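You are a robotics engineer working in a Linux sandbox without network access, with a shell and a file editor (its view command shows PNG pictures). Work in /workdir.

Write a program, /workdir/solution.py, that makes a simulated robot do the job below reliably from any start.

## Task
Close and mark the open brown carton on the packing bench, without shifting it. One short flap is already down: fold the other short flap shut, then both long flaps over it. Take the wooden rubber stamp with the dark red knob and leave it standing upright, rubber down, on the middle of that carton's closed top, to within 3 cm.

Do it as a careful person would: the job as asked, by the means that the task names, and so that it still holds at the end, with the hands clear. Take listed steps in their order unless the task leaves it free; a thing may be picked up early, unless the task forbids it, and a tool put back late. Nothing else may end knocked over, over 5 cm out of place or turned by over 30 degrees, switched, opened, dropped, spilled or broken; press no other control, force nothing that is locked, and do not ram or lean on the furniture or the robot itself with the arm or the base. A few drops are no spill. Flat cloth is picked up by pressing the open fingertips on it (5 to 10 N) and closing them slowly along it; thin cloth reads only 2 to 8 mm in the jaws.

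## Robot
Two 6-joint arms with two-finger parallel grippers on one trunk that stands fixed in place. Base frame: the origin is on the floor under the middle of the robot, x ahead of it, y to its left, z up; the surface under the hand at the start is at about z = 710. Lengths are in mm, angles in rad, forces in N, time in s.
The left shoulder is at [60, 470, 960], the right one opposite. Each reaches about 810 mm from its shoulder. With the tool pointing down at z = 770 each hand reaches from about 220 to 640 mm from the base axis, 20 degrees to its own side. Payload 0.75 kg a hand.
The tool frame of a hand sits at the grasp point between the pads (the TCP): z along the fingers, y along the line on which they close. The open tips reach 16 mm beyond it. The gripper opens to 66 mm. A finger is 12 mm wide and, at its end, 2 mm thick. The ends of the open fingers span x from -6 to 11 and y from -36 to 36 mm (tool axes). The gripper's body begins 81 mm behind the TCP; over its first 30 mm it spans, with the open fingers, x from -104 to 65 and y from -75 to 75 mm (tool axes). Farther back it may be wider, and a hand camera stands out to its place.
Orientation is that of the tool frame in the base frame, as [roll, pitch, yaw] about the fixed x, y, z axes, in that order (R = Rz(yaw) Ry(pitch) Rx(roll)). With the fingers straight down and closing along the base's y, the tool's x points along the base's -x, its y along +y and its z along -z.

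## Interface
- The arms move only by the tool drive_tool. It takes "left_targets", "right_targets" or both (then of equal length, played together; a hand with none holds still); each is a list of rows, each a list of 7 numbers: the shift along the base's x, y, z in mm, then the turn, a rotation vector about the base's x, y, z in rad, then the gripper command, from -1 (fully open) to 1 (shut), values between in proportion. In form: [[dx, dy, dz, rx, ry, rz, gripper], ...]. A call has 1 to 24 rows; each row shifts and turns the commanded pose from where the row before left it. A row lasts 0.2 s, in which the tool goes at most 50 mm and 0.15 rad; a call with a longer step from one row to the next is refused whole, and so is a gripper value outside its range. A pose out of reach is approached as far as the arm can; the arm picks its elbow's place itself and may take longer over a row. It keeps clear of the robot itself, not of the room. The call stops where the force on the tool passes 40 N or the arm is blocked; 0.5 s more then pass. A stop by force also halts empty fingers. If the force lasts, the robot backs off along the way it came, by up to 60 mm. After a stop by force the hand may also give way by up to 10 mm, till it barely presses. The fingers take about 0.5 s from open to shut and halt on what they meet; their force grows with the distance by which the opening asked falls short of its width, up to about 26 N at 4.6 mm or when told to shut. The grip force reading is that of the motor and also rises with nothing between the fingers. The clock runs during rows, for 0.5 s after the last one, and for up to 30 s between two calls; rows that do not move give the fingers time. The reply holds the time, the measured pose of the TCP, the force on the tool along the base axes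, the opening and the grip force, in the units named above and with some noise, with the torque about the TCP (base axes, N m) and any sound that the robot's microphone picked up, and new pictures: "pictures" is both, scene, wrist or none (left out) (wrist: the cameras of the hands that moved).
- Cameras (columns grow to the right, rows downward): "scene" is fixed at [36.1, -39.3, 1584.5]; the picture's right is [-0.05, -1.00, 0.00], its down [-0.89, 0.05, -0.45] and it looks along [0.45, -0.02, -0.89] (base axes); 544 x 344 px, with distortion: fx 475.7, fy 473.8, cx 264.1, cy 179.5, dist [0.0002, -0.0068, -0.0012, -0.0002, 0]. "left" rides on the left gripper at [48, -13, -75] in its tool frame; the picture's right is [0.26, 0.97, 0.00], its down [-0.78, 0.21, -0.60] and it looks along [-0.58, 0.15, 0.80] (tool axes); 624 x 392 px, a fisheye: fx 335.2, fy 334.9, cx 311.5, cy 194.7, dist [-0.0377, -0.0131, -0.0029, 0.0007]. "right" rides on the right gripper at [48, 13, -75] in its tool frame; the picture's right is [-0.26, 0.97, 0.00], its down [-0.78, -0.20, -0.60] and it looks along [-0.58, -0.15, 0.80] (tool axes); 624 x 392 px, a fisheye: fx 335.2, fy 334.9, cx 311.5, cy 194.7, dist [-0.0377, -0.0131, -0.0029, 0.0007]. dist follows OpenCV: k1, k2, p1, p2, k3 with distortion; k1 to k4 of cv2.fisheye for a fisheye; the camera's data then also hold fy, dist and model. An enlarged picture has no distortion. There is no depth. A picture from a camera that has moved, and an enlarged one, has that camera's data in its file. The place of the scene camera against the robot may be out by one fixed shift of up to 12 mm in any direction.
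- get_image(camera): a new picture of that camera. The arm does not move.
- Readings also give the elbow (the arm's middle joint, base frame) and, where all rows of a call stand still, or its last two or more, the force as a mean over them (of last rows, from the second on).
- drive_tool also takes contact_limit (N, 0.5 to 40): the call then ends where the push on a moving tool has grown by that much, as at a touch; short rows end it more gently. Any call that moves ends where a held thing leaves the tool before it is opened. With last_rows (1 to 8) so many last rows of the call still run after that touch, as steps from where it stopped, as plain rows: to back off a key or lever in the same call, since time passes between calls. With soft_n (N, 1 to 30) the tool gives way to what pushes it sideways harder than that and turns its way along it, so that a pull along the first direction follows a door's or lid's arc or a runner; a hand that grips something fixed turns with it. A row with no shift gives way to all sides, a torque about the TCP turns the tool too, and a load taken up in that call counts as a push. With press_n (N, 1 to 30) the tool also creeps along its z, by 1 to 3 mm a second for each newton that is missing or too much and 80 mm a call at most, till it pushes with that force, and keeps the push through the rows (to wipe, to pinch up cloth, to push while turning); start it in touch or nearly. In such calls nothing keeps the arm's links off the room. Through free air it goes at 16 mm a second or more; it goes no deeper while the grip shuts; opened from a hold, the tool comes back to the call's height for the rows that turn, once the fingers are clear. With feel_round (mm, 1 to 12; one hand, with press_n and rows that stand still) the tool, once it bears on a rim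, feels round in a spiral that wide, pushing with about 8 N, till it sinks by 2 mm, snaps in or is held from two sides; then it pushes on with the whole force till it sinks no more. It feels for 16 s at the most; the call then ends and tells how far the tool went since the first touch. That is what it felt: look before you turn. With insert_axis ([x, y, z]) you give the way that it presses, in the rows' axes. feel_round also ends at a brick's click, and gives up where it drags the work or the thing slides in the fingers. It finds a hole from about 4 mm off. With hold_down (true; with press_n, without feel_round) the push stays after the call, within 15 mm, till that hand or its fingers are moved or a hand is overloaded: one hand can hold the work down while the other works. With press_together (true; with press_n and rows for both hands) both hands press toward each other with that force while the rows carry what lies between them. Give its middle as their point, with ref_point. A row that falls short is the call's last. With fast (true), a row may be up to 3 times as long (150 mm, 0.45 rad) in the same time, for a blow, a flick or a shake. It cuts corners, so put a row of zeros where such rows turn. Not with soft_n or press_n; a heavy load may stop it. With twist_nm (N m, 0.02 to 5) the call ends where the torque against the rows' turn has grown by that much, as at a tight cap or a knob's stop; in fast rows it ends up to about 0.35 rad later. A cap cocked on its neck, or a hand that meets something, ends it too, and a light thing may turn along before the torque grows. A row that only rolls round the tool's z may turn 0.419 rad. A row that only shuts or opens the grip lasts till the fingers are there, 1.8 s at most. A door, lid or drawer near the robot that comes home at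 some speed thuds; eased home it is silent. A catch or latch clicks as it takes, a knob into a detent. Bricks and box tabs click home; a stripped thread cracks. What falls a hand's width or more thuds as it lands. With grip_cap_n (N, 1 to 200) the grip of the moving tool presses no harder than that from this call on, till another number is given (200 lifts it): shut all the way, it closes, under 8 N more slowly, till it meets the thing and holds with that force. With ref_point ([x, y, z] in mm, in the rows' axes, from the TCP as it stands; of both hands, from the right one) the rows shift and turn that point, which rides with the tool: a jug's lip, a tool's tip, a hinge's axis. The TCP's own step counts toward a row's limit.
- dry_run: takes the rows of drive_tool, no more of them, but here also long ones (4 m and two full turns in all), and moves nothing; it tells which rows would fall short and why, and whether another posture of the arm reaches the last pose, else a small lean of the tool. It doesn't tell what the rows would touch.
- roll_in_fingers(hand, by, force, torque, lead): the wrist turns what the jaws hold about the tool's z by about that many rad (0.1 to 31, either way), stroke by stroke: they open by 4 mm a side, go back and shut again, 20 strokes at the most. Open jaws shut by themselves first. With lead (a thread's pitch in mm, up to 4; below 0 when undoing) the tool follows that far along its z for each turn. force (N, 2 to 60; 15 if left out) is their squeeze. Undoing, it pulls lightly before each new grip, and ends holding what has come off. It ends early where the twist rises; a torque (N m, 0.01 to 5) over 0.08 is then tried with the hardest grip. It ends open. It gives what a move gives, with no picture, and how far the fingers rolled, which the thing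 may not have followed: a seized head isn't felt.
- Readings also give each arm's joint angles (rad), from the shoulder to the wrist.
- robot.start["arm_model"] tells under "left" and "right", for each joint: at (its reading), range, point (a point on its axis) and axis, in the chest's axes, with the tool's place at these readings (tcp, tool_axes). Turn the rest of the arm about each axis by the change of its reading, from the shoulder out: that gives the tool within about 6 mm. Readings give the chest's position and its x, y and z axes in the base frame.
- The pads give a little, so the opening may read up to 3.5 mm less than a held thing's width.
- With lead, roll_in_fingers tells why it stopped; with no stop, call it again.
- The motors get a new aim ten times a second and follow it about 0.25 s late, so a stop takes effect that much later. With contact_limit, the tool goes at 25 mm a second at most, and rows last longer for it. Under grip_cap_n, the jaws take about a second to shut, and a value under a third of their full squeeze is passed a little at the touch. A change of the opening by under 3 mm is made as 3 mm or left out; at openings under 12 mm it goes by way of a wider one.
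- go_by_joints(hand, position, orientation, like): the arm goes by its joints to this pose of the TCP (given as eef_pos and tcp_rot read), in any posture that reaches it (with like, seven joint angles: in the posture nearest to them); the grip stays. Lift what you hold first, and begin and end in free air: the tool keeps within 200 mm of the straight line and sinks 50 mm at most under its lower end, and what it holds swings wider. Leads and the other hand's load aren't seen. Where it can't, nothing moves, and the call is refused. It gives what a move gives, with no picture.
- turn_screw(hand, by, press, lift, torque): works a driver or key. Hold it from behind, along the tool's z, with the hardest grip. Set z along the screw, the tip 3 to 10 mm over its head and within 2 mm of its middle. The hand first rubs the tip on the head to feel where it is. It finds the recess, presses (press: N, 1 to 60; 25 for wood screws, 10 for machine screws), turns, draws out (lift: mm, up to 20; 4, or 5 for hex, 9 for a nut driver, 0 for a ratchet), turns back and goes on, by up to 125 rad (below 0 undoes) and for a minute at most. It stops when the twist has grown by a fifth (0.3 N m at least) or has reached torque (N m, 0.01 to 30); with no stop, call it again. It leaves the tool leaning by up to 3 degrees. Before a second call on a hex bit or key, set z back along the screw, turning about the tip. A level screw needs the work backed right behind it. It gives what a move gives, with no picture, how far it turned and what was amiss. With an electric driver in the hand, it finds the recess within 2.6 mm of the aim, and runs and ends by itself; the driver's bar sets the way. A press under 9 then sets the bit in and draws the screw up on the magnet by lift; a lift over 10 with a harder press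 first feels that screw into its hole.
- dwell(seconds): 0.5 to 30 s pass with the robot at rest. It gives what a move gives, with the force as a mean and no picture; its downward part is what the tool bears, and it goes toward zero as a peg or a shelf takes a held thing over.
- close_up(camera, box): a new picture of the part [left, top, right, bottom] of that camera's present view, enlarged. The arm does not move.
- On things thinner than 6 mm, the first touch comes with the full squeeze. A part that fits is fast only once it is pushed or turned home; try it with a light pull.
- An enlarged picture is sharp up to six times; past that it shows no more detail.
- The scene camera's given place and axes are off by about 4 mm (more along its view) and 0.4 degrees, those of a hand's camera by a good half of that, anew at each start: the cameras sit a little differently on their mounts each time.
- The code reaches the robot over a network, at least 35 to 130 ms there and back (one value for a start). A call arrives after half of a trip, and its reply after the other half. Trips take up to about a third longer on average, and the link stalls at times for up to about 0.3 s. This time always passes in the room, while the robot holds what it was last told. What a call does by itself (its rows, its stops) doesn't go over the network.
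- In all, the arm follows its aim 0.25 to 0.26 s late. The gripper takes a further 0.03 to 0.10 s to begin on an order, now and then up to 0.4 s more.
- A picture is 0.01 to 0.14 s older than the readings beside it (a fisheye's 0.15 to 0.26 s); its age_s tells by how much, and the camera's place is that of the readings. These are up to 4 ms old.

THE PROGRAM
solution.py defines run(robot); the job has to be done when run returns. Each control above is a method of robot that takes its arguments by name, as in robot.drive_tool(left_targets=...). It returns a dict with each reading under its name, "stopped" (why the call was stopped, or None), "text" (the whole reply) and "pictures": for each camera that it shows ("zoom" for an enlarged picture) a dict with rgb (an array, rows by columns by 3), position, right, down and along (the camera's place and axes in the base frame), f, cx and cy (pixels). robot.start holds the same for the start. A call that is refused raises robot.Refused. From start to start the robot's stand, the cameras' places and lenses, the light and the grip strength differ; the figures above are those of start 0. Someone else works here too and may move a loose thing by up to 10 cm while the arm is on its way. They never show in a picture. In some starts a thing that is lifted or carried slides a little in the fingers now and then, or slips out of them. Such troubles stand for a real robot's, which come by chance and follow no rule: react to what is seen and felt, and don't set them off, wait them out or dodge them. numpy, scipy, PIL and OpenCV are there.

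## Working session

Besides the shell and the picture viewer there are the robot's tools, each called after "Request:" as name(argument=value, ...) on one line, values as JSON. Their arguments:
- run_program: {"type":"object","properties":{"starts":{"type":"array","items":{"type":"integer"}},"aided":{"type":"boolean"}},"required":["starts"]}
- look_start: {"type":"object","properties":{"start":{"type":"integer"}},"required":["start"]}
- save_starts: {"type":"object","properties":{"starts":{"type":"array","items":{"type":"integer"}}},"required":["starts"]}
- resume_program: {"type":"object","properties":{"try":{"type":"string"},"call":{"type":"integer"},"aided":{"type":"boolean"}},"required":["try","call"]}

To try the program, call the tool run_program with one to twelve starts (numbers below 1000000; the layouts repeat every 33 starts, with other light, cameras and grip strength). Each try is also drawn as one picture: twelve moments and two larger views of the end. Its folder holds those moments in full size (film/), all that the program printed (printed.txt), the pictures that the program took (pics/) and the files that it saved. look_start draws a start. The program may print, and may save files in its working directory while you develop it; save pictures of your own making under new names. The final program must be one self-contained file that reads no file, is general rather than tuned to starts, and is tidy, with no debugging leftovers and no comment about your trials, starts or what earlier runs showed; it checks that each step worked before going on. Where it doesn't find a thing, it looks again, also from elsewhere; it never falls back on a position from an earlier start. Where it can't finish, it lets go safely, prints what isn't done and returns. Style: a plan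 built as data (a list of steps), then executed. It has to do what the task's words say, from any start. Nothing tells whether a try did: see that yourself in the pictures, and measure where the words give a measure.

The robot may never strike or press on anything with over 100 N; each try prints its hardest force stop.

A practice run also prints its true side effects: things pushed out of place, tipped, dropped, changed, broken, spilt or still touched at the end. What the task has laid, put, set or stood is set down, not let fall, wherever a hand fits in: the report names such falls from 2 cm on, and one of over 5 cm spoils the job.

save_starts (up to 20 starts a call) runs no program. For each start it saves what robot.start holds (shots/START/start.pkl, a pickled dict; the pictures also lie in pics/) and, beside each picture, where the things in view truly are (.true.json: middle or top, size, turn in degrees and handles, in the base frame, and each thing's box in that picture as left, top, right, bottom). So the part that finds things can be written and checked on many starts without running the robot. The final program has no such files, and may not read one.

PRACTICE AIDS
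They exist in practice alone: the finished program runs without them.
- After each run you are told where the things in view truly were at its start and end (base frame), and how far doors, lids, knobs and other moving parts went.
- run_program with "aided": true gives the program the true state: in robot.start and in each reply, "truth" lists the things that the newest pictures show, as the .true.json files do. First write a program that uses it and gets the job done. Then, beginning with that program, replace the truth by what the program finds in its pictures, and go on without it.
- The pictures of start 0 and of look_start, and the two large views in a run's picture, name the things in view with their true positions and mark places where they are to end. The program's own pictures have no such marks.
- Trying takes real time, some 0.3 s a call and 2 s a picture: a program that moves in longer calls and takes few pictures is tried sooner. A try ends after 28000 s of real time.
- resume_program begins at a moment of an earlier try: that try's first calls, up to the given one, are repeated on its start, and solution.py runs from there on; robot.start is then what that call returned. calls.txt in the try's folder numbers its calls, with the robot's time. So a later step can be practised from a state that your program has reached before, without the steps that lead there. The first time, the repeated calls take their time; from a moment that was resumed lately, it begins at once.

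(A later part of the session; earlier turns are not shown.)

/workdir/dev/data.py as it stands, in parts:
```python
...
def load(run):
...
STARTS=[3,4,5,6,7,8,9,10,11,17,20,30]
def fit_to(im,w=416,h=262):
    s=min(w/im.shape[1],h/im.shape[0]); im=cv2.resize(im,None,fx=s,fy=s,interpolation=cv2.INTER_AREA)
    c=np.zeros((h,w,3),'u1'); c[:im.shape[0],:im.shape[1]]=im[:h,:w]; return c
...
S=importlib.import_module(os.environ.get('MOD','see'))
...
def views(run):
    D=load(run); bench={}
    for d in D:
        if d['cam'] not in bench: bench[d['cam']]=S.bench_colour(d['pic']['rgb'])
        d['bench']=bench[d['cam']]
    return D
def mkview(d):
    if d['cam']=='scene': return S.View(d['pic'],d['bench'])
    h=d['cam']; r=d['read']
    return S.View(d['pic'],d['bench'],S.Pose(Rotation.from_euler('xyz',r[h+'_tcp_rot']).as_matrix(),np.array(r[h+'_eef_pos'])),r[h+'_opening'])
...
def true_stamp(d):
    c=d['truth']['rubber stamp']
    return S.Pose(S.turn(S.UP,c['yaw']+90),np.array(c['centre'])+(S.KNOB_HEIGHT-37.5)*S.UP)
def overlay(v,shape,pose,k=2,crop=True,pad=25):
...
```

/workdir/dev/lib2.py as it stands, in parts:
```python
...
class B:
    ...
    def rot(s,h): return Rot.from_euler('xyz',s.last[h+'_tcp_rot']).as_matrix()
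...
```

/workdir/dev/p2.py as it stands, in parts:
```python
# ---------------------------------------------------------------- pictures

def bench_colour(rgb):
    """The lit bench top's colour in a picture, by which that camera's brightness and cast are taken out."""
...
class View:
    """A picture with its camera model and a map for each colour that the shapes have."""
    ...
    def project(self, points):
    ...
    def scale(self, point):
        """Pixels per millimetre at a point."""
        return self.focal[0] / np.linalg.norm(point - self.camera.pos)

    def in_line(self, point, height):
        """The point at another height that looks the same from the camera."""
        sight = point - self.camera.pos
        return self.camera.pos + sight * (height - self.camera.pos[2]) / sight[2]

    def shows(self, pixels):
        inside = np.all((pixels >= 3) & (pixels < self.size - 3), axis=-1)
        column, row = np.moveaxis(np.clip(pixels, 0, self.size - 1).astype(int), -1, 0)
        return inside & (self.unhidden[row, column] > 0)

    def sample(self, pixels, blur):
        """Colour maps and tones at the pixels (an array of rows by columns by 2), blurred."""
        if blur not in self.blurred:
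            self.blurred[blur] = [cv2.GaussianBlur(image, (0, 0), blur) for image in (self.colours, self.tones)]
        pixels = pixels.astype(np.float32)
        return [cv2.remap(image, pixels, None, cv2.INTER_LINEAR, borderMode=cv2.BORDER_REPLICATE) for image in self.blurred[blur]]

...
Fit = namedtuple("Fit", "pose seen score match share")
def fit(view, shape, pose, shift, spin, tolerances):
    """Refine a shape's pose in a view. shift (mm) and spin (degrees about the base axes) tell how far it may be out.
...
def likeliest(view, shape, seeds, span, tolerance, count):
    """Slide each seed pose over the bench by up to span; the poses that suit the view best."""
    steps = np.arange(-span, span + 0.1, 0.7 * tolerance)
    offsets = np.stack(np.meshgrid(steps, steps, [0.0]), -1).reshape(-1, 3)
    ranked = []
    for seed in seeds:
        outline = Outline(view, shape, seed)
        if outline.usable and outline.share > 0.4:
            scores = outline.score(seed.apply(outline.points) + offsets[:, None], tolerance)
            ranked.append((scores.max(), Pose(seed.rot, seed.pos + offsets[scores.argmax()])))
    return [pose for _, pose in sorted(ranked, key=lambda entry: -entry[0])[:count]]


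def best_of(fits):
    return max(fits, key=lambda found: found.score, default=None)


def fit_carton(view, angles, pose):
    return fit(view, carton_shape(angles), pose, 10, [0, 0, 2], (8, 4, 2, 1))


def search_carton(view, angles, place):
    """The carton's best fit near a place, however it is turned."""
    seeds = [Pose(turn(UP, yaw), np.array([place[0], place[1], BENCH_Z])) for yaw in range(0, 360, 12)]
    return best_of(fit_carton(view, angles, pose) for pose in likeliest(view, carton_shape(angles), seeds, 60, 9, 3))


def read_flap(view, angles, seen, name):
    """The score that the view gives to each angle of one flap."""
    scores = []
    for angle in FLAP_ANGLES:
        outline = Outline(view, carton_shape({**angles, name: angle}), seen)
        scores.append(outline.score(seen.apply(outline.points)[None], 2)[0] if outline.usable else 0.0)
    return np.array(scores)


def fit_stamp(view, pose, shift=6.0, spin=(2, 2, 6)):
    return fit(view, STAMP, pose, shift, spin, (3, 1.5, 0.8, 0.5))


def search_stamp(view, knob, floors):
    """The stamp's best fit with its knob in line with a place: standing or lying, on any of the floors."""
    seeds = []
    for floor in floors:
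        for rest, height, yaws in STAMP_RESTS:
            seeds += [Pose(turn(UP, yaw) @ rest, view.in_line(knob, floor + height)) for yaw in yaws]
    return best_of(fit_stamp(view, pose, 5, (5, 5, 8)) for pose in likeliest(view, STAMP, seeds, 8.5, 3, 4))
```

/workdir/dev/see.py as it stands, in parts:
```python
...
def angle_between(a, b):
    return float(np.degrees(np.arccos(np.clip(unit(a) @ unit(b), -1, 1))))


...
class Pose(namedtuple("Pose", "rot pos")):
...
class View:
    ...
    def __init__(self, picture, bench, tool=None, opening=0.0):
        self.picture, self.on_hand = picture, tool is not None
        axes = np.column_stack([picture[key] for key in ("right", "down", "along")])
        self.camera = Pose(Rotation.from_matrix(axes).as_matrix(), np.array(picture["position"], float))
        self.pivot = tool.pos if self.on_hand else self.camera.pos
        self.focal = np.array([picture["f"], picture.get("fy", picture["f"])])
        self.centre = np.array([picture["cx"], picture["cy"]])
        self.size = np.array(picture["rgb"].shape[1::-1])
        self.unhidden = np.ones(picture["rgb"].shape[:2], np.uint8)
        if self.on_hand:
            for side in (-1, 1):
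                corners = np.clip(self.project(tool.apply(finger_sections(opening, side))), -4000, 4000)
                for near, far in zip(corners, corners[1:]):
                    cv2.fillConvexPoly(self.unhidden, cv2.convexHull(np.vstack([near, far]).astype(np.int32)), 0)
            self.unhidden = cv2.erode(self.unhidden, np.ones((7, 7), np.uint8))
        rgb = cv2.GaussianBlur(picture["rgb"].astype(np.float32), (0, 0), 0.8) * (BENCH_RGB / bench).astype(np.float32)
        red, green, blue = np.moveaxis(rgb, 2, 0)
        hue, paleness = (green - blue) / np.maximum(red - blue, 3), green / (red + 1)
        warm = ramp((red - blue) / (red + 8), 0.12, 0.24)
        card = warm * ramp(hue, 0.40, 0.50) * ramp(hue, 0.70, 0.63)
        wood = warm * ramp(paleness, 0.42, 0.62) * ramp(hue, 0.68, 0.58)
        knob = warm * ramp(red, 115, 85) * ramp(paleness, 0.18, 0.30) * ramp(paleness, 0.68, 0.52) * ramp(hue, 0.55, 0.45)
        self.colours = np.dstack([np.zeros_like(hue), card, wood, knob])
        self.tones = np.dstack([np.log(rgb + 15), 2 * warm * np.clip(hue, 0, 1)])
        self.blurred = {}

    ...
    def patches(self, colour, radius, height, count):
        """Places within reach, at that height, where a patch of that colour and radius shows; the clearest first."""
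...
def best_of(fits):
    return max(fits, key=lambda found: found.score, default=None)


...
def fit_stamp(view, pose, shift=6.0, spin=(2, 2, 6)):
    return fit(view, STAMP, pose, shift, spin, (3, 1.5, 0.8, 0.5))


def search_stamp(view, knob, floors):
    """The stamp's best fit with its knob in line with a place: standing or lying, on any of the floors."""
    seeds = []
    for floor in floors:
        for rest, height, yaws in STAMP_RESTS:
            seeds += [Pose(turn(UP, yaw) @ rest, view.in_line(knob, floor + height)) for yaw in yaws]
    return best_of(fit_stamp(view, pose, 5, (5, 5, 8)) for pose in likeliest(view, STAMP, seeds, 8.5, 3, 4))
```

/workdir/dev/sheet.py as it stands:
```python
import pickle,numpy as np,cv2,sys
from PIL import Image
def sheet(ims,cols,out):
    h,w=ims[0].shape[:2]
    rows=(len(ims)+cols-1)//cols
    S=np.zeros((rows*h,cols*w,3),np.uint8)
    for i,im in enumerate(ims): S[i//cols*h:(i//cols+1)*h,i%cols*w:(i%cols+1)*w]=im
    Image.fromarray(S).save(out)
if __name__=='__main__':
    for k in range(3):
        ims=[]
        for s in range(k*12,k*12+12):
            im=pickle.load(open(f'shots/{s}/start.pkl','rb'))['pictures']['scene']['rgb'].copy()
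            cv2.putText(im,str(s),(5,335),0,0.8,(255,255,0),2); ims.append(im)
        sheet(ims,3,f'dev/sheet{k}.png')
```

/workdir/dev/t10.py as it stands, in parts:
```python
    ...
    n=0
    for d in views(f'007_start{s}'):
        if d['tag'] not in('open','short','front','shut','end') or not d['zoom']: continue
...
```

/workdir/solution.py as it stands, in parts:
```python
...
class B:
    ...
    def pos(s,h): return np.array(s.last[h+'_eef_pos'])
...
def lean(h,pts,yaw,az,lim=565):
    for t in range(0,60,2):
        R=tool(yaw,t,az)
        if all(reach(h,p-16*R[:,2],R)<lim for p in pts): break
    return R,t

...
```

```bash
cd /workdir/dev && cat > t11.py <<'E'
from data import *
import time
rng=np.random.default_rng(1); ims=[]
def tl(p): return S.angle_between(p.rot[:,2],S.UP)
for s in STARTS:
    out=[]
    for d in views(f'007_start{s}'):
        if d['tag'] not in('stamp','held','end'): continue
        v=mkview(d); K=true_stamp(d)
        if d['tag']=='end':
            if not d['zoom']: continue
            pk=v.patches(S.KNOB,14,905,3); pk=[x for x in pk if np.linalg.norm(x-K.pos)<60]
            f=S.best_of(f for f in[S.search_stamp(v,x,[844]) for x in pk] if f)
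            out.append('E%s %s t%.0f %.2f'%(d['cam'][0],(f.pose.pos-K.pos).round(),tl(f.pose),f.match) if f else 'Enone')
        elif d['tag']=='held':
            f=S.fit_stamp(v,S.Pose(K.rot,v.pivot),4,(8,8,8)); out.append('H %s t%.0f/%.0f %.2f'%((f.seen.pos-v.pivot).round(),tl(f.seen),d['truth']['rubber stamp']['tilt'],f.match))
        else:
            if np.linalg.norm(v.pivot-K.pos)>80:
                pk=v.patches(S.KNOB,14,785,3); f=S.best_of(f for f in[S.search_stamp(v,x,[717]) for x in pk] if f)
            else: f=S.fit_stamp(v,S.Pose(K.rot,last.pose.pos+rng.normal(0,2,3)),4)
            last=f
            out.append('%s t%.0f %.2f'%((f.pose.pos-K.pos).round(1),tl(f.pose),f.match))
        if s in(4,7) and f: ims.append(fit_to(overlay(v,S.STAMP,f.seen,3),460,400))
    print(s,*out,sep=' | ')
sheet(ims,4,'v.png')
E
python3 t11.py | tr -s ' '
```

```text
3 | [ 7.3 2.1 -2.5] t2 0.68 | [ 1.9 3.3 -0. ] t2 0.78 | [ 5.1 2.6 -2.4] t1 0.79 | [ 3.5 -0.7 -1.2] t0 0.77 | H [ 1. -2. -1.] t1/0 0.77 | H [ 1. -1. -1.] t2/1 0.25 | Er [-2. 2. 2.] t2 0.24 | Es [ 5. 5. -2.] t1 0.36
4 | [ 1.9 -8.4 -5.2] t2 0.58 | [ 6.2 -8.8 -5.8] t2 0.64 | [ 4.1 -4.3 -1.8] t2 0.70 | [ 0.1 -5.6 -3.5] t1 0.70 | H [-6. -5. -2.] t4/3 0.70 | H [-7. -9. -2.] t17/6 0.29 | Er [-1. 22. 1.] t7 0.39 | Es [11. 0. 2.] t1 0.28
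5 | [ 7.1 4. -0.7] t3 0.58 | [ 6.1 2.7 -0.2] t3 0.67 | [6.5 2.1 0.7] t1 0.73 | [ 5.8 -0.7 1.2] t1 0.73 | H [ 1. -0. 3.] t2/1 0.73 | H [-1. -2. 5.] t14/2 0.28 | Er [-1. -1. 1.] t3 0.22 | Es [ 7. -7. -7.] t4 0.32
6 | [ 7.1 -0.2 2.9] t1 0.71 | [ 5.5 -0.9 4.8] t1 0.76 | [3.9 2. 2.7] t0 0.77 | [1.5 0.6 3. ] t0 0.78 | H [ 1. -1. 4.] t1/1 0.73 | H [4. 2. 2.] t4/1 0.19 | Er [18. 13. 3.] t13 0.39 | Es [ 2. 7. -5.] t2 0.33
7 | [6.8 9.3 2.4] t3 0.64 | [5.6 8.9 2.3] t2 0.60 | [4.3 7.8 2.9] t1 0.66 | [7.4 5.5 3.4] t1 0.67 | H [2. 6. 4.] t0/0 0.56 | H [2. 7. 5.] t1/4 0.52 | Er [ 3. -1. -15.] t14 0.35 | Es [ 2. -5. -3.] t1 0.29
8 | [2.1 5.9 0.3] t3 0.60 | [3.9 3.5 2.7] t2 0.66 | [3. 3.6 2.1] t1 0.75 | [0.9 2.7 2.3] t1 0.72 | H [-0. 1. 2.] t2/0 0.73 | H [-2. 0. 4.] t9/1 0.30 | Er [ 7. 10. -5.] t12 0.35 | Es [ 9. -3. -3.] t1 0.32
9 | [11. -8.3 -6.5] t5 0.66 | [ 5.3 -6.1 -3.9] t4 0.76 | [ 5.9 -4.3 -5.1] t1 0.80 | [ 5.3 -5.6 -3.6] t1 0.82 | H [-0. -3. -4.] t6/0 0.80 | H [-1. -2. -4.] t5/2 0.22 | Er [ 5. -16. -6.] t5 0.19 | Es [-3. 3. 3.] t2 0.35
10 | [ 1.8 7.4 -5.1] t4 0.61 | [ 1.1 5.7 -4.8] t3 0.65 | [ 2.5 7.9 -1.8] t2 0.69 | [-0.9 5.5 -2.8] t1 0.71 | H [-0. 1. -2.] t1/1 0.74 | H [ 3. 5. -4.] t10/3 0.42 | Er [ 5. 19. -6.] t13 0.37 | Es [ 5. 10. -0.] t1 0.33
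11 | [ 7.2 6.4 -2.6] t2 0.61 | [9.7 4.4 0.3] t2 0.68 | [ 7.6 6.1 -1.6] t0 0.75 | [ 4.7 3.3 -1.9] t1 0.76 | H [ 1. 2. -1.] t0/2 0.73 | H [ 1. 3. -1.] t8/2 0.29 | Er [11. 10. -5.] t3 0.40 | Es [ 1. -2. -4.] t1 0.30
17 | [-2.3 1.4 2.7] t2 0.64 | [-4.4 1.4 3.2] t3 0.69 | [-3.7 -0.4 3.5] t1 0.77 | [-4.3 -2.4 3.9] t0 0.77 | H [-5. -3. 3.] t2/0 0.75 | H [-4. -2. 4.] t4/0 0.20 | Er [-1. 10. 1.] t6 0.41 | Es [4. 2. 0.] t2 0.25
20 | [ 4. 6. -5.3] t2 0.59 | [-0.1 5.3 -6.4] t4 0.73 | [ 3. 5.4 -4.1] t1 0.77 | [ 2.4 4. -2.6] t1 0.79 | H [ 2. 2. -2.] t2/1 0.73 | H [ 3. 3. -2.] t2/1 0.26 | Er [-6. 1. -2.] t2 0.23 | Es [-14. 0. -3.] t1 0.29
30 | [ 4. 9.4 -4.7] t5 0.61 | [ 1.2 5.2 -0.4] t1 0.71 | [ 0.2 6.7 -1.6] t1 0.77 | [-2.6 4.7 -1.3] t1 0.76 | H [-2. 1. 0.] t2/0 0.81 | H [ 1. 1. -1.] t2/1 0.27 | Er [11. 20. -4.] t11 0.35 | Es [ 2. 13. -6.] t6 0.34
```

View /workdir/dev/v.png

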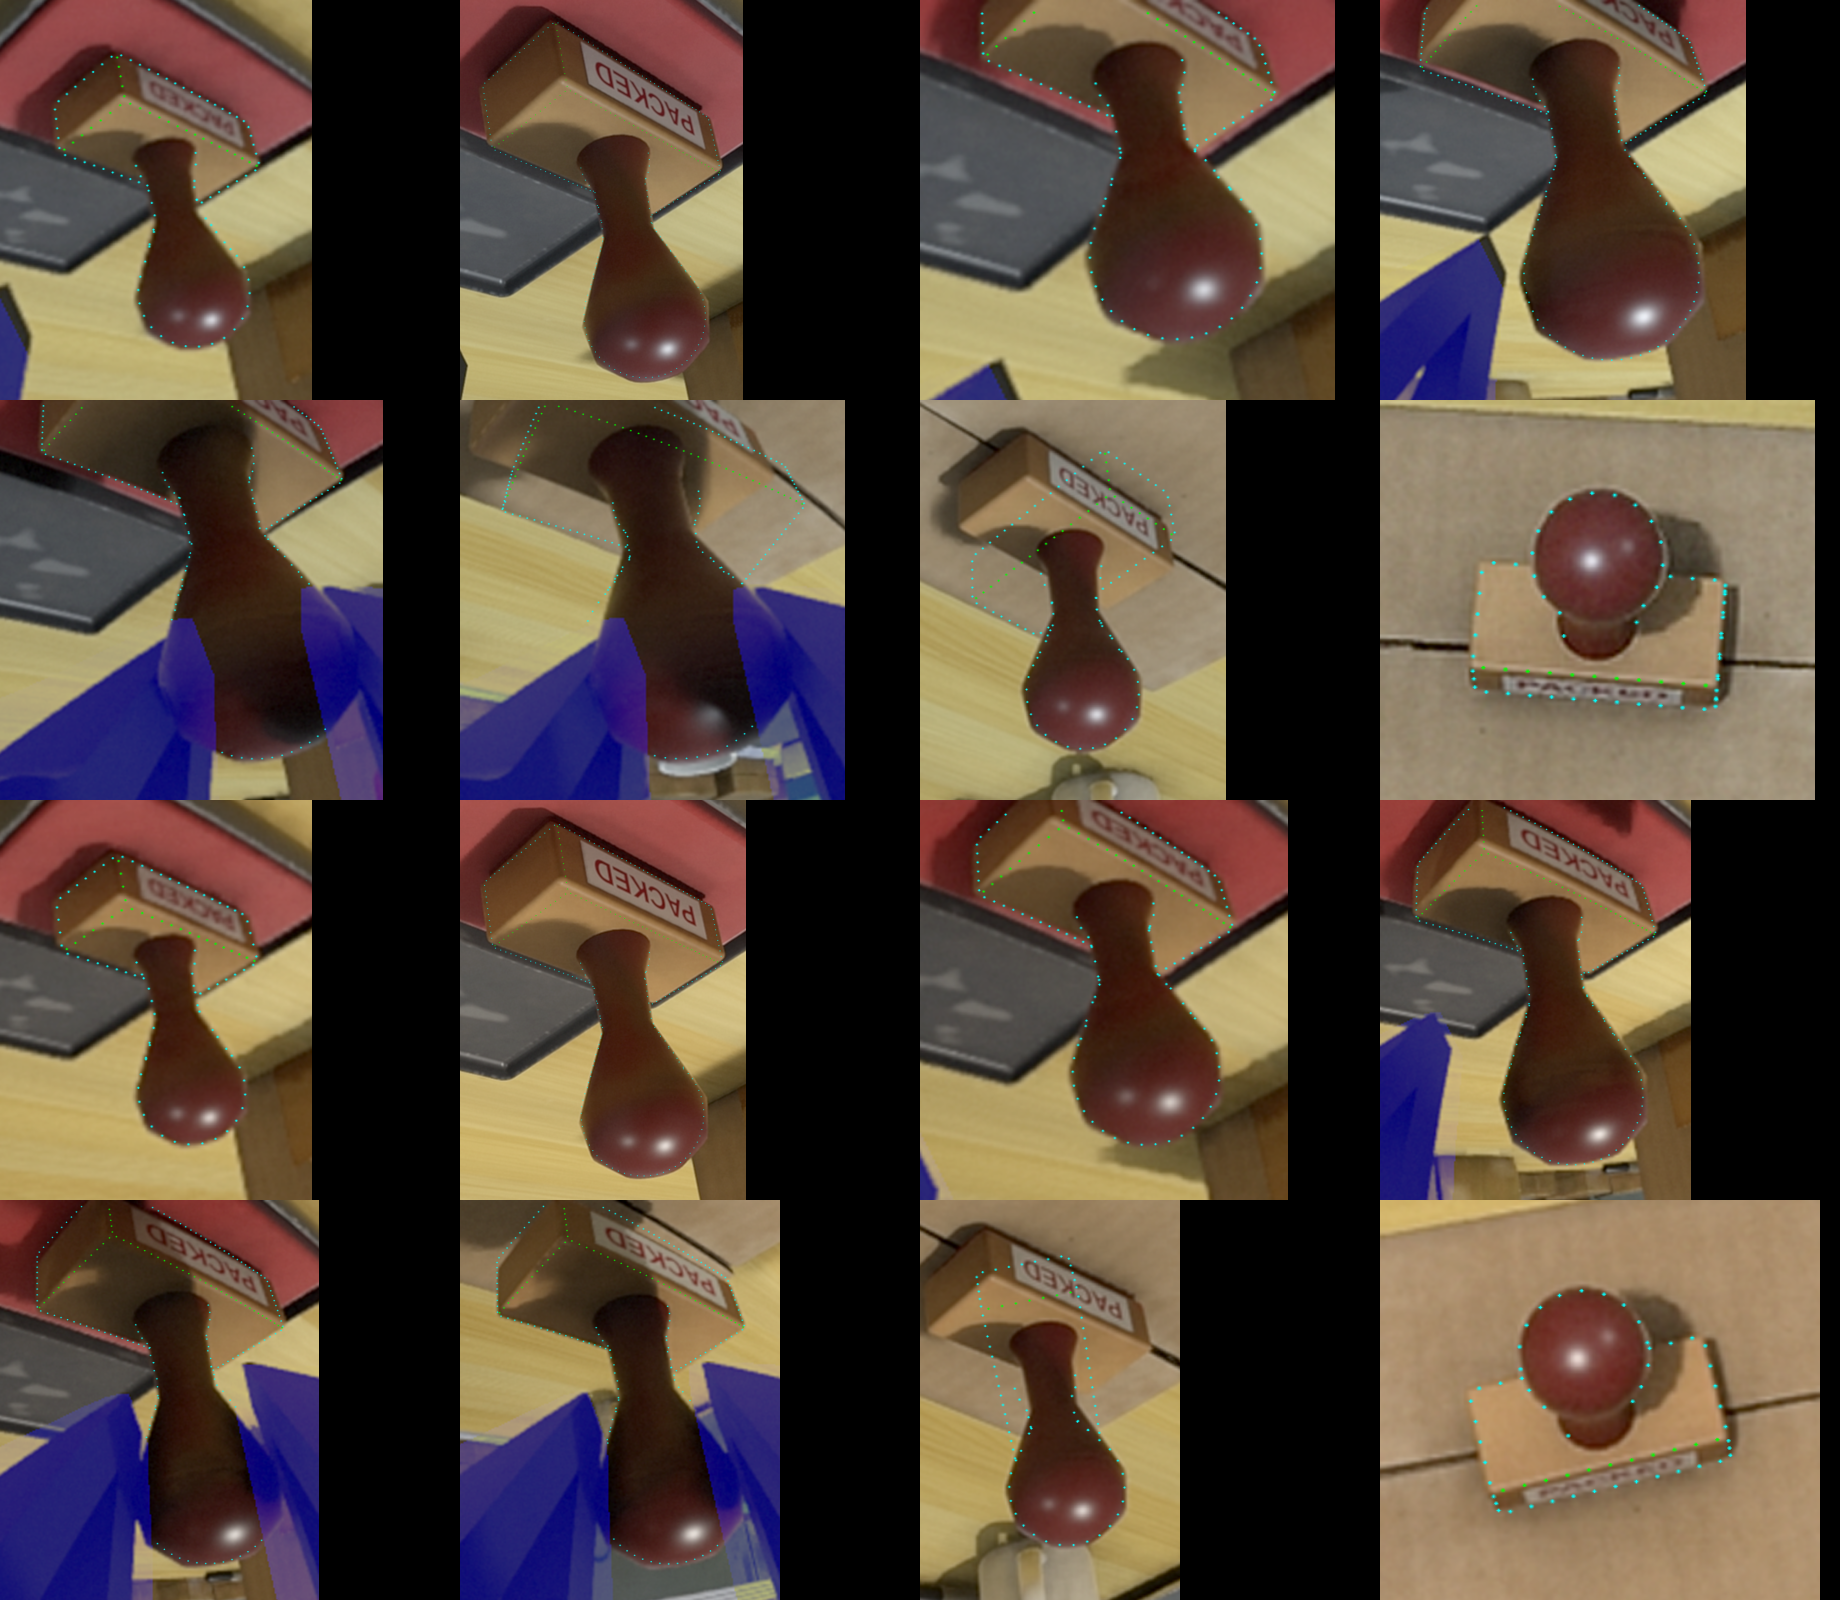

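```bash
cd /workdir/dev && sed -i 's/wood = warm \* ramp(paleness, 0.42, 0.62) \* ramp(hue, 0.68, 0.58)/wood = warm * ramp(paleness, 0.42, 0.62) * ramp(hue + paleness, 1.39, 1.30)/' p2.py && cat p1.py p2.py > see.py && python3 t11.py | tr -s ' ' | cut -d'|' -f1,2,5-
```

```text
3 | [ 7. 2. -2.7] t2 0.68 | [ 3.5 -0.7 -1.2] t0 0.76 | H [ 1. -2. -1.] t1/0 0.76 | H [ 1. -1. -1.] t1/1 0.54 | Er [-0. 1. 2.] t2 0.56 | Es [ 4. 5. -4.] t2 0.47
4 | [ 6.9 -6.6 -5.5] t3 0.59 | [ 0. -5.6 -3.5] t0 0.70 | H [-6. -5. -2.] t4/3 0.71 | H [-5. -6. -2.] t3/6 0.60 | Er [-11. 9. 6.] t3 0.47 | Es [ 7. -0. 12.] t1 0.53
5 | [ 8.5 2.8 -0.8] t3 0.58 | [ 5.8 -0.7 1.2] t1 0.72 | H [-0. -2. 3.] t4/1 0.71 | H [2. 1. 2.] t2/2 0.51 | Er [ 0. -3. 2.] t3 0.55 | Es [ 5. -7. -4.] t0 0.47
6 | [7.1 0. 2.8] t1 0.71 | [1.5 0.6 3. ] t0 0.77 | H [ 1. -1. 4.] t1/1 0.73 | H [3. 0. 3.] t2/1 0.43 | Er [ 1. -5. 9.] t2 0.54 | Es [-2. 8. 5.] t0 0.66
7 | [ 6.7 10.3 2.4] t3 0.65 | [7.4 5.3 3.4] t1 0.68 | H [1. 6. 4.] t1/0 0.55 | H [1. 7. 5.] t2/4 0.61 | Er [ -6. -10. -5.] t3 0.43 | Es [-2. -6. 7.] t0 0.46
8 | [1.8 6.7 0.9] t3 0.60 | [0.8 2.6 2.3] t1 0.71 | H [0. 1. 2.] t2/0 0.73 | H [2. 1. 1.] t2/1 0.47 | Er [-4. -0. 3.] t2 0.46 | Es [ 9. -3. -6.] t6 0.51
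9 | [11. -8.4 -6.3] t5 0.66 | [ 5.3 -5.7 -3.6] t1 0.81 | H [-0. -3. -4.] t6/0 0.80 | H [-6. -2. -3.] t2/2 0.62 | Er [ 5. -19. -8.] t7 0.52 | Es [-3. 4. 9.] t1 0.59
10 | [ 1.3 10.3 -4.7] t5 0.62 | [-0.4 6.4 -3.1] t1 0.73 | H [-1. 0. -2.] t1/1 0.71 | H [ 1. 2. -3.] t3/3 0.54 | Er [-6. 8. 3.] t1 0.50 | Es [4. 9. 1.] t0 0.59
11 | [ 7. 6.3 -2.9] t3 0.61 | [ 4.7 3.3 -1.9] t1 0.76 | H [ 1. 2. -1.] t0/2 0.73 | H [ 2. 1. -3.] t1/2 0.54 | Er [2. 0. 1.] t1 0.50 | Es [ -0. -0. -13.] t5 0.55
17 | [-2.3 1.2 2.6] t2 0.64 | [-4.2 -2.4 3.9] t1 0.77 | H [-5. -3. 3.] t2/0 0.75 | H [-4. -3. 4.] t4/0 0.57 | Er [-9. -4. 7.] t2 0.47 | Es [2. 2. 6.] t2 0.48
20 | [ 1.6 6.6 -6.6] t3 0.59 | [ 2.4 4. -2.6] t1 0.78 | H [ 2. 2. -2.] t2/1 0.72 | H [ 3. 2. -2.] t2/1 0.51 | Er [-4. -0. -1.] t2 0.58 | Es [-14. -0. -3.] t4 0.55
30 | [-0.1 7.4 -4.4] t4 0.58 | [-2.7 4.6 -1.3] t1 0.74 | H [-1. 1. 0.] t2/0 0.80 | H [ 0. -0. -1.] t2/1 0.55 | Er [-6. 3. 2.] t3 0.52 | Es [ 2. 13. -5.] t7 0.52
```

```bash
cd /workdir/dev && cat > p1.py <<'E'
"""Close the open carton on the bench and stand the rubber stamp on the middle of its top.

Carton and stamp are found by fitting the outlines of simple shapes to the pictures. Lengths are in mm, forces in N,
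angles in degrees.
"""
from collections import Counter, namedtuple
from itertools import product

import cv2
import numpy as np
from scipy.spatial.transform import Rotation

UP = np.array([0.0, 0.0, 1.0])
BENCH_Z = 710.0
BENCH_RGB = np.array([200.0, 175.0, 95.0])
WORK_AREA = ((120.0, 720.0), (-660.0, 660.0))
NONE, CARD, WOOD, KNOB = range(4)

# The carton in its own frame: origin under its middle, y along its length. A flap stands at 0 and is shut at -90.
CARTON_HALF = np.array([58.5, 84.0, 63.5])
CARTON_TOP = 134.0
CARD_HALF = 1.5
Flap = namedtuple("Flap", "hinge outward length width")
FLAPS = {
    "short a": Flap(np.array([0.0, -82.0, 128.0]), np.array([0.0, -1.0, 0.0]), 57.0, 104.0),
    "short b": Flap(np.array([0.0, 82.0, 128.0]), np.array([0.0, 1.0, 0.0]), 57.0, 104.0),
    "long a": Flap(np.array([-57.0, 0.0, 133.0]), np.array([-1.0, 0.0, 0.0]), 57.0, 161.0),
    "long b": Flap(np.array([57.0, 0.0, 133.0]), np.array([1.0, 0.0, 0.0]), 57.0, 161.0),
}
SHORT_FLAPS, LONG_FLAPS = ("short a", "short b"), ("long a", "long b")
STANDING, SHUT = 5.0, -90.0
FLAP_ANGLES = (SHUT, -70.0, -55.0, -40.0, -25.0, -10.0, STANDING, 20.0, 40.0, 60.0)

# The stamp in its own frame: origin in the middle of the knob, z up the handle. HANDLE: (depth, radius).
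KNOB_HEIGHT, KNOB_RADIUS = 61.0, 14.0
BLOCK_HALF, BLOCK_DEPTH = np.array([12.5, 27.5, 8.5]), 49.5
HANDLE = [(0, 14.0), (4, 12.3), (8, 10.8), (12, 9.3), (16, 7.7), (20, 6.4), (24, 6.0), (28, 6.1), (32, 6.3), (36, 6.6), (41, 8.4)]

# The robot. FINGER: cross-sections along the tool's z as (z, x from, x to, y from, y to), y counted from the pad.
UPPER_ARM, FOREARM, HAND_LENGTH, FINGERTIP = 306.0, 300.0, 200.0, 16.0
FINGER = [(17, -6, 7, 0, 3), (-15, -17, 18, 0, 15), (-45, -28, 30, 2, 27), (-72, -22, 22, 4, 27)]
FINGERS_DOWN = np.diag([-1.0, 1.0, -1.0])
OPEN, CLOSED, WIDEST = -1.0, 1.0, 66.0
HAND_SLANT = 3.5
PARK = {"left": np.array([250.0, 380.0, 1030.0]), "right": np.array([250.0, -400.0, 1030.0])}
CLEAR_Z = BENCH_Z + 255.0

CARTON_MATCH, STAMP_MATCH = 0.5, 0.36
CENTRED, UPRIGHT = 20.0, 20.0
TRIES, ROUNDS = 6, 30


class Trouble(Exception):
    """A step did not go as planned."""


# ---------------------------------------------------------------- shapes

def unit(v):
    return v / np.linalg.norm(v, axis=-1, keepdims=True)


def dot(a, b):
    return (a * b).sum(-1)


def turn(axis, degrees):
    return Rotation.from_rotvec(np.radians(degrees) * unit(np.asarray(axis, float))).as_matrix()


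def angle_between(a, b):
    return np.degrees(np.arccos(np.clip(dot(unit(a), unit(b)), -1, 1)))


def bearing(v):
    return np.degrees(np.arctan2(v[1], v[0]))


def at_height(point, height):
    return np.array([point[0], point[1], height])


def ramp(x, low, high):
    return np.clip((x - low) / (high - low), 0, 1)


class Pose(namedtuple("Pose", "rot pos")):
    def apply(self, points):
        return points @ self.rot.T + self.pos

    def local(self, points):
        return (points - self.pos) @ self.rot

    def shifted(self, shift):
        return Pose(self.rot, self.pos + shift)

    def at_height(self, height):
        return Pose(self.rot, at_height(self.pos, height))


class Box(namedtuple("Box", "pose half colour")):
    def hit(self, origin, rays):
        """Distance along each ray to the box (inf: missed), and the axis of the face that it meets."""
        start, step = self.pose.local(origin), rays @ self.pose.rot + 1e-12
        near = (-np.sign(step) * self.half - start) / step
        far = (np.sign(step) * self.half - start) / step
        entry = near.max(1)
        return np.where((entry < far.min(1)) & (entry > 0), entry, np.inf), near.argmax(1)

    def outline(self, origin, spacing):
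        """Points on the edges, with the edges' directions."""
        points, tangents = [], []
        for axis, first, second in product(range(3), (1.0, -1.0), (1.0, -1.0)):
            count = int(2 * self.half[axis] / spacing)
            edge = np.tile(np.insert([first, second], axis, 0), (count, 1))
            edge[:, axis] = (np.arange(count) + 0.5) / max(count, 1) * 2 - 1
            points.append(self.pose.apply(edge * self.half))
            tangents.append(np.tile(self.pose.rot[:, axis], (count, 1)))
        return np.vstack(points), np.vstack(tangents)

    def distance(self, points):
        outside = np.abs(self.pose.local(points)) - self.half
        return np.linalg.norm(np.maximum(outside, 0), axis=-1) + np.minimum(outside.max(-1), 0)


class Ball(namedtuple("Ball", "centre radius colour")):
    def hit(self, origin, rays):
        offset = self.centre - origin
        along = rays @ offset
        gap = self.radius ** 2 - offset @ offset + along ** 2
        return np.where(gap > 0, along - np.sqrt(np.abs(gap)), np.inf), np.zeros(len(rays), int)

    def outline(self, origin, spacing):
        distance = np.linalg.norm(self.centre - origin)
        sight = (self.centre - origin) / distance
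        side = unit(np.cross(sight, np.eye(3)[np.abs(sight).argmin()]))
        angles = np.linspace(0, 2 * np.pi, int(2 * np.pi * self.radius / spacing), endpoint=False)[:, None]
        radial = np.cos(angles) * side + np.sin(angles) * np.cross(sight, side)
        sine = min(self.radius / distance, 0.99)
        return self.centre + self.radius * (radial * np.sqrt(1 - sine ** 2) - sight * sine), np.cross(sight, radial)


STAMP = [Box(Pose(np.eye(3), -BLOCK_DEPTH * UP), BLOCK_HALF, WOOD)] + [Ball(-depth * UP, r, KNOB) for depth, r in HANDLE]

# How the stamp can rest (standing, on its broad side, on one end): its turn, the knob's height, the distinct yaws.
STAMP_RESTS = [
    (np.eye(3), KNOB_HEIGHT, range(0, 180, 20)),
    (turn([0, 1, 0], 88), KNOB_RADIUS, range(0, 360, 15)),
    (turn([1, 0, 0], 108), KNOB_RADIUS, range(0, 360, 15)),
]


def flap_direction(flap, degrees):
    return np.sin(np.radians(degrees)) * flap.outward + np.cos(np.radians(degrees)) * UP


def carton_shape(angles):
    """The body, and each flap that is named at its angle."""
    shape = [Box(Pose(np.eye(3), CARTON_HALF[2] * UP), CARTON_HALF, CARD)]
    for name, angle in angles.items():
        flap = FLAPS[name]
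        along, direction = np.cross(UP, flap.outward), flap_direction(flap, angle)
        axes = np.column_stack([along, direction, np.cross(along, direction)])
        half = np.array([flap.width / 2, flap.length / 2, CARD_HALF])
        shape.append(Box(Pose(axes, flap.hinge + direction * flap.length / 2), half, CARD))
    return shape


def first_hit(shape, origin, rays):
    """For each ray: the distance to the shape, a label for the surface met (-1: none), and its colour."""
    distances, faces = map(np.array, zip(*[part.hit(origin, rays) for part in shape]))
    nearest, each = distances.argmin(0), np.arange(len(rays))
    distance = distances[nearest, each]
    colour = np.where(np.isfinite(distance), np.array([part.colour for part in shape])[nearest], NONE)
    label = np.where(colour == NONE, -1, np.where(colour == KNOB, -2, 3 * nearest + faces[nearest, each]))
    return distance, label, colour


def finger_sections(opening, side, count=14):
    """Corner points of one finger's cross-sections in the tool frame, from the tip to the root."""
    table = np.array(FINGER, float)
    depths = np.linspace(table[0, 0], table[-1, 0], count)
    rows = np.column_stack([np.interp(-depths, -table[:, 0], column) for column in table.T])
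    return np.array([[[x, side * (opening / 2 + y), z] for x in (x0, x1) for y in (y0, y1)] for z, x0, x1, y0, y1 in rows])


E
python3 - <<'E'
s=open('/workdir/dev/p2.py').read()
s=s[:s.index("def fit_carton")]
s=s.replace("Pose(seed.rot, seed.pos + offsets[scores.argmax()])","seed.shifted(offsets[scores.argmax()])")
s=s.replace('''def best_of(fits):
    return max(fits, key=lambda found: found.score, default=None)
''','''def best_of(fits, least_match):
    return max((found for found in fits if found and found.match >= least_match), key=lambda found: found.score, default=None)
''')
s+='''def fit_carton(view, angles, pose):
    return fit(view, carton_shape(angles), pose, 10, (0, 0, 2), (8, 4, 2, 1))


def fit_stamp(view, pose, shift, spin):
    return fit(view, STAMP, pose, shift, spin, (3, 1.5, 0.8, 0.5))


def search_stamp(view, knob, floors):
    """The stamp with its knob in line with a place: standing or lying, on any of the floors."""
    seeds = [Pose(turn(UP, yaw) @ rest, view.in_line(knob, floor + height))
             for floor in floors for rest, height, yaws in STAMP_RESTS for yaw in yaws]
    return best_of((fit_stamp(view, pose, 6, (5, 5, 8)) for pose in likeliest(view, STAMP, seeds, 8.5, 3, 4)), STAMP_MATCH)


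def flap_misfit(view, seen, angles, name):
    """For each of FLAP_ANGLES: how much of the view, in areas of that flap, is not as the flap at this angle has it.

    Each face of the carton should show as card in one even tone, and the rest as something else.
    """
    flap, pitch = FLAPS[name], 3.0
    reach = np.arange(-flap.length, flap.length, pitch)
    sweep = np.stack(np.meshgrid(np.arange(-flap.width / 2, flap.width / 2, pitch), reach, reach), -1).reshape(-1, 3)
    sweep = sweep[(sweep[:, 2] >= 0) & (np.hypot(sweep[:, 1], sweep[:, 2]) <= flap.length)]
    points = flap.hinge + sweep @ np.array([np.cross(UP, flap.outward), flap.outward, UP])
    pixels = view.project(seen.apply(points))
    chosen = np.unique(np.round(pixels / (pitch * view.scale(seen.pos))), axis=0, return_index=True)[1]
    chosen = chosen[view.shows(pixels[chosen])]
    misfit = np.zeros(len(FLAP_ANGLES))
    if len(chosen) == 0:
        return misfit
    colours, tones = (row[0] for row in view.sample(pixels[chosen][None], 1.0))
    origin, opening = seen.local(view.camera.pos), 2
    for index, angle in enumerate(FLAP_ANGLES):
        labels = first_hit(carton_shape({**angles, name: angle}), origin, unit(points[chosen] - origin))[1]
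        for label in np.unique(labels):
            card, tone = colours[labels == label, CARD], tones[labels == label, 0]
            if label < 0:
                misfit[index] += card.sum()
            elif label == opening:
                misfit[index] += 0.35 * len(card)
            else:
                misfit[index] += np.minimum(1 - card + np.abs(tone - np.median(tone)) / 1.2, 1).sum()
    return misfit * pitch ** 2 / (flap.width * flap.length)


'''
open('/workdir/dev/p2.py','w').write(s)
E
cat > p3.py <<'E'
# ---------------------------------------------------------------- arms

def hand_axes(yaw, tilt, lean):
    """Tool axes with the camera facing the bearing yaw and the fingers tilted from straight down toward the bearing lean."""
    return turn(UP, lean) @ turn([0, 1, 0], -tilt) @ turn(UP, yaw - lean) @ FINGERS_DOWN


def hand_points(opening):
    """Points on the hand in the tool frame, and the room that each should keep."""
    fingers = np.vstack([finger_sections(opening, side, 7).reshape(-1, 3) for side in (-1, 1)])
    body = np.array(list(product((-104, -60, -20, 25, 65), (-75, -38, 0, 38, 75), (-81, -111))), float)
    wrist = np.array(list(product((-60, 0, 50), (-45, 0, 45), (-150, -190, -230))), float)
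    points = np.vstack([fingers, body, wrist])
    return points, 15 * ramp(points[:, 2], 10, -40)


def room(rots, positions, opening, carton, shape):
    """For each hand pose, the room that it has to spare toward the bench and the carton."""
    points, margin = hand_points(opening)
    cloud = points @ rots.transpose(0, 2, 1) + positions[:, None]
    gaps = [cloud[..., 2] - carton.pos[2]] + [part.distance(carton.local(cloud)) for part in shape]
    return (np.min(gaps, axis=0) - margin).min(1)


class Arm:
    """One arm: its readings, the pose that it was last sent to, and its moves."""

    def __init__(self, robot, side):
        start = robot.start
        self.robot, self.side, self.grip = robot, side, OPEN
        self.read(start)
        self.aim = self.pose
        self.shoulder = np.add(start["chest position"], start["arm_model"][side]["point"][1])
        camera = start["pictures"][side]
        self.lens = self.pose.local(np.array(camera["position"]))
        self.sight = unit(np.array(camera["along"]) - 0.2 * np.array(camera["down"])) @ self.pose.rot

    def read(self, reply):
        turned = Rotation.from_euler("xyz", reply[f"{self.side}_tcp_rot"]).as_matrix()
        self.pose = Pose(turned, np.array(reply[f"{self.side}_eef_pos"]))
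        self.lift, self.opening = reply[f"{self.side}_ft_force"][2], reply[f"{self.side}_opening"]

    def holds(self):
        return self.grip == CLOSED and 6 < self.opening < 34

    def strain(self, rots, positions):
        """For each pose, how awkward it is for the arm: far out, or with the wrist straight or much turned; inf: no way."""
        x_axis, y_axis, z_axis = np.moveaxis(rots, -1, 0)
        wrist = positions - HAND_LENGTH * z_axis - self.shoulder
        span, outward = np.linalg.norm(wrist, axis=-1), unit(wrist * [1, 1, 0])
        rise = np.arcsin(wrist[:, 2] / span)
        upper, fore = (rise + sign * np.arccos(np.clip((a * a + span * span - b * b) / (2 * a * span), -1, 1))
                       for sign, a, b in ((1, UPPER_ARM, FOREARM), (-1, FOREARM, UPPER_ARM)))
        forearm = np.cos(fore)[:, None] * outward + np.sin(fore)[:, None] * UP
        sideways, bend_axis = np.cross(UP, outward), unit(np.cross(forearm, z_axis) + 1e-9)
        bend, roll = angle_between(forearm, z_axis), angle_between(bend_axis, sideways)
        twist = np.degrees(np.abs(np.arctan2(dot(x_axis, bend_axis), dot(y_axis, bend_axis))))
        cost = (np.maximum(span - 520, 0) / 35) ** 2 + (np.maximum(35 - bend, 0) / 10) ** 2 + (roll / 50) ** 2 + (twist / 90) ** 2
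        possible = (span < 592) & (dot(wrist, outward) > 120) & (np.degrees(upper) > 11) & (bend < 118) & (roll < 110) & (twist < 160)
        return np.where(possible, cost, np.inf)

    def drive(self, rows):
        for first in range(0, len(rows), 24):
            reply = self.robot.drive_tool(**{f"{self.side}_targets": rows[first:first + 24]}, pictures="none")
            self.read(reply)
            if reply["stopped"]:
                self.aim = self.pose
                raise Trouble(f"the {self.side} arm was stopped: {reply['stopped']}")

    def move(self, *poses, pace=35.0, rest=0):
        """Go through the poses in straight lines, pace mm a row, then stand still for some rows."""
        rows = []
        for pose in poses:
            shift, spin = pose.pos - self.aim.pos, Rotation.from_matrix(pose.rot @ self.aim.rot.T).as_rotvec()
            count = int(max(np.linalg.norm(shift) / pace, np.linalg.norm(spin) / 0.12)) + 1
            rows += [[*(shift / count).tolist(), *(spin / count).tolist(), self.grip]] * count
            self.aim = pose
        self.drive(rows + [[0.0] * 6 + [self.grip]] * rest)

    def set_grip(self, grip):
        self.grip = grip
        self.move(rest=4)

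    def steer(self, point, pace=7.0):
        """Head for a point, making up for how far the soft joints now trail their aim."""
        self.move(Pose(self.aim.rot, point + np.clip(self.aim.pos - self.pose.pos, -25, 25)), pace=pace)

    def settle(self, point, within=2.0):
        for _ in range(6):
            if np.linalg.norm(self.pose.pos - point) < within:
                break
            self.steer(point)

    def lower_to_touch(self, height):
        """Go down in small steps till the hand rests on something near the height expected; False if nothing is there."""
        sliding = []
        while self.pose.pos[2] > height - 10 and self.pose.pos[2] - self.aim.pos[2] < 22:
            before = self.pose.pos[2]
            self.move(self.aim.shifted(-3 * UP))
            if before - self.pose.pos[2] > 2:
                sliding.append(self.lift)
            elif before - self.pose.pos[2] < 1 and self.lift > (np.median(sliding) + 4.5 if sliding else 14):
                break
        return abs(self.pose.pos[2] - height) < 10

    def watching(self, point, distance):
        """The pose from which the hand's camera has a point between the open fingers."""
        heading = bearing(point - self.shoulder)
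        rot = hand_axes(heading, 20, heading)
        return Pose(rot, point - rot @ (self.lens + distance * self.sight))

    def rise(self):
        if self.aim.pos[2] < CLEAR_Z:
            self.move(self.aim.at_height(CLEAR_Z), pace=20)

    def park(self):
        if np.linalg.norm(self.aim.pos - PARK[self.side]) > 1:
            self.rise()
            self.grip = OPEN
            self.move(Pose(FINGERS_DOWN, PARK[self.side]))


E
cat > p4.py <<'E'
# ---------------------------------------------------------------- the job

Sighting = namedtuple("Sighting", "view fit")
Grasp = namedtuple("Grasp", "arm pick place")


class Job:
    """What is known of the carton and the stamp, and the ways to look at and handle them."""

    def __init__(self, robot):
        self.robot = robot
        self.arms = {side: Arm(robot, side) for side in PARK}
        self.bench = {camera: bench_colour(picture["rgb"]) for camera, picture in robot.start["pictures"].items()}
        self.carton = None
        self.angles = {**dict.fromkeys(FLAPS, STANDING), "short b": SHUT}
        self.miss = None
        self.surveyor = None
        self.taken_from = None
        self.folds = Counter()

    # Looking

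    def as_view(self, camera, picture):
        arm = self.arms.get(camera)
        return View(picture, self.bench[camera], arm.pose, arm.opening) if arm else View(picture, self.bench[camera])

    def view(self, camera):
        return self.as_view(camera, self.robot.get_image(camera=camera)["pictures"][camera])

    def enlarged(self, camera, view, point, radius):
        half = max(radius * view.scale(point), 20)
        middle = np.clip(view.project(point), 0, view.size)
        box = np.concatenate([np.maximum(middle - half, 0), np.minimum(middle + half, view.size)])
        return self.as_view(camera, self.robot.close_up(camera=camera, box=box.astype(int).tolist())["pictures"]["zoom"])

    def look_around(self, sight):
        """Try a search with the scene camera, then with the hands' cameras from several places."""
        self.park()
        found = sight("scene")
        for (x, y), (side, sign) in product(((400, 200), (380, -30), (540, 120), (280, 60)), (("right", -1), ("left", 1))):
            if found:
                break
            arm = self.arms[side]
            self.park(but=arm)
            arm.move(arm.watching(np.array([x, sign * y, BENCH_Z + 40]), 440), rest=2)
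            found = sight(side)
        return found

    def sight_carton(self, camera):
        """The carton in that camera's view: near where it was, or else wherever card shows."""
        view, shape = self.view(camera), carton_shape(self.angles)
        searches = [([self.carton], 110, 1)] if self.carton else []
        yaws = np.arange(-84, 90, 12) + bearing(self.carton.rot[:, 0]) if self.carton else np.arange(0, 360, 12)
        for place in view.patches(CARD, 95, BENCH_Z + 120, 3):
            searches.append(([Pose(turn(UP, yaw), at_height(place, BENCH_Z)) for yaw in yaws], 63, 3))
        for seeds, span, count in searches:
            guesses = likeliest(view, shape, seeds, span, 9, count)
            if guesses:
                close = self.enlarged(camera, view, guesses[0].pos + 100 * UP, 150)
                found = best_of((fit_carton(close, self.angles, guess) for guess in guesses), CARTON_MATCH)
                if found:
                    self.carton = found.pose
                    return Sighting(close, found)
        return None

    def sight_stamp(self, camera):
        """The stamp in that camera's view, wherever dark red shows."""
        view, fits = self.view(camera), []
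        for place in view.patches(KNOB, KNOB_RADIUS, BENCH_Z + 70, 6):
            floors = [BENCH_Z + 7]
            if self.over_carton(view.in_line(place, BENCH_Z + CARTON_TOP + 40), 40):
                floors.append(BENCH_Z + CARTON_TOP)
            fits.append(search_stamp(self.enlarged(camera, view, place, 90), place, floors))
            if best_of(fits, 0.6):
                break
        return best_of(fits, STAMP_MATCH)

    def over_carton(self, point, margin=0.0):
        return np.all(np.abs(self.carton.local(point)[:2]) < CARTON_HALF[:2] + margin)

    def read_flaps(self, sightings):
        """The flaps' angles by all sightings together. Short flaps that lie under a long one are shut."""
        angles = dict(self.angles)
        for name in LONG_FLAPS + SHORT_FLAPS:
            if name in SHORT_FLAPS and any(angles[cover] == SHUT for cover in LONG_FLAPS):
                angles[name] = SHUT
                continue
            misfit = sum(flap_misfit(view, found.seen, angles, name) for view, found in sightings)
            if misfit[FLAP_ANGLES.index(angles[name])] > misfit.min() + 0.14:
                angles[name] = FLAP_ANGLES[misfit.argmin()]
        return angles

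    def stamp_miss(self, sightings):
        """From the middle of the top to the stamp, if it is seen standing there."""
        misses = []
        for view, carton in sightings:
            top = carton.seen.apply(CARTON_TOP * UP)[2]
            places = [place for place in view.patches(KNOB, KNOB_RADIUS, top + KNOB_HEIGHT, 3) if self.over_carton(place, 10)]
            stamp = best_of((search_stamp(view, place, [top]) for place in places), STAMP_MATCH)
            if stamp and angle_between(stamp.seen.rot[:, 2], carton.seen.rot[:, 2]) < UPRIGHT:
                eye, knob = carton.seen.local(view.camera.pos), carton.seen.local(stamp.seen.pos)
                knob = eye + (knob - eye) * (CARTON_TOP + KNOB_HEIGHT - eye[2]) / (knob - eye)[2]
                misses.append(self.carton.rot @ at_height(knob, 0))
        return np.mean(misses, axis=0) if misses else None

    def survey(self, arm=None):
        """Measure the carton with the scene camera and a hand's own, and see how its flaps and the stamp are."""
        self.surveyor = None
        self.park()
        sightings = [self.sight_carton("scene")]
        if not (self.carton or self.look_around(self.sight_carton)):
            raise Trouble("the open carton is not to be seen")
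        arm = arm or min(self.arms.values(), key=lambda each: np.linalg.norm(each.shoulder - self.carton.pos))
        self.park(but=arm)
        arm.move(arm.watching(at_height(self.carton.pos, BENCH_Z + 103), 320), rest=2)
        sightings.append(self.sight_carton(arm.side))
        if not sightings[-1]:
            self.look_around(self.sight_carton)
            raise Trouble(f"the {arm.side} hand does not see the carton")
        sightings = [sighting for sighting in sightings if sighting]
        angles = self.read_flaps(sightings)
        if angles != self.angles:
            self.angles = angles
            self.carton = fit_carton(sightings[-1].view, angles, self.carton).pose
        self.miss = self.stamp_miss(sightings) if self.flaps_shut(FLAPS) else None
        self.surveyor = arm

    def survey_with(self, arm):
        """Have this hand measure the carton itself, since each hand is off its readings in its own way."""
        if self.surveyor is not arm:
            angles = self.angles
            self.survey(arm)
            if self.angles != angles:
                raise Trouble("a flap is not as it was")

    def confirm_carton(self, arm):
        view, shape = self.view(arm.side), carton_shape(self.angles)
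        for guess in likeliest(view, shape, [self.carton], 110, 9, 1):
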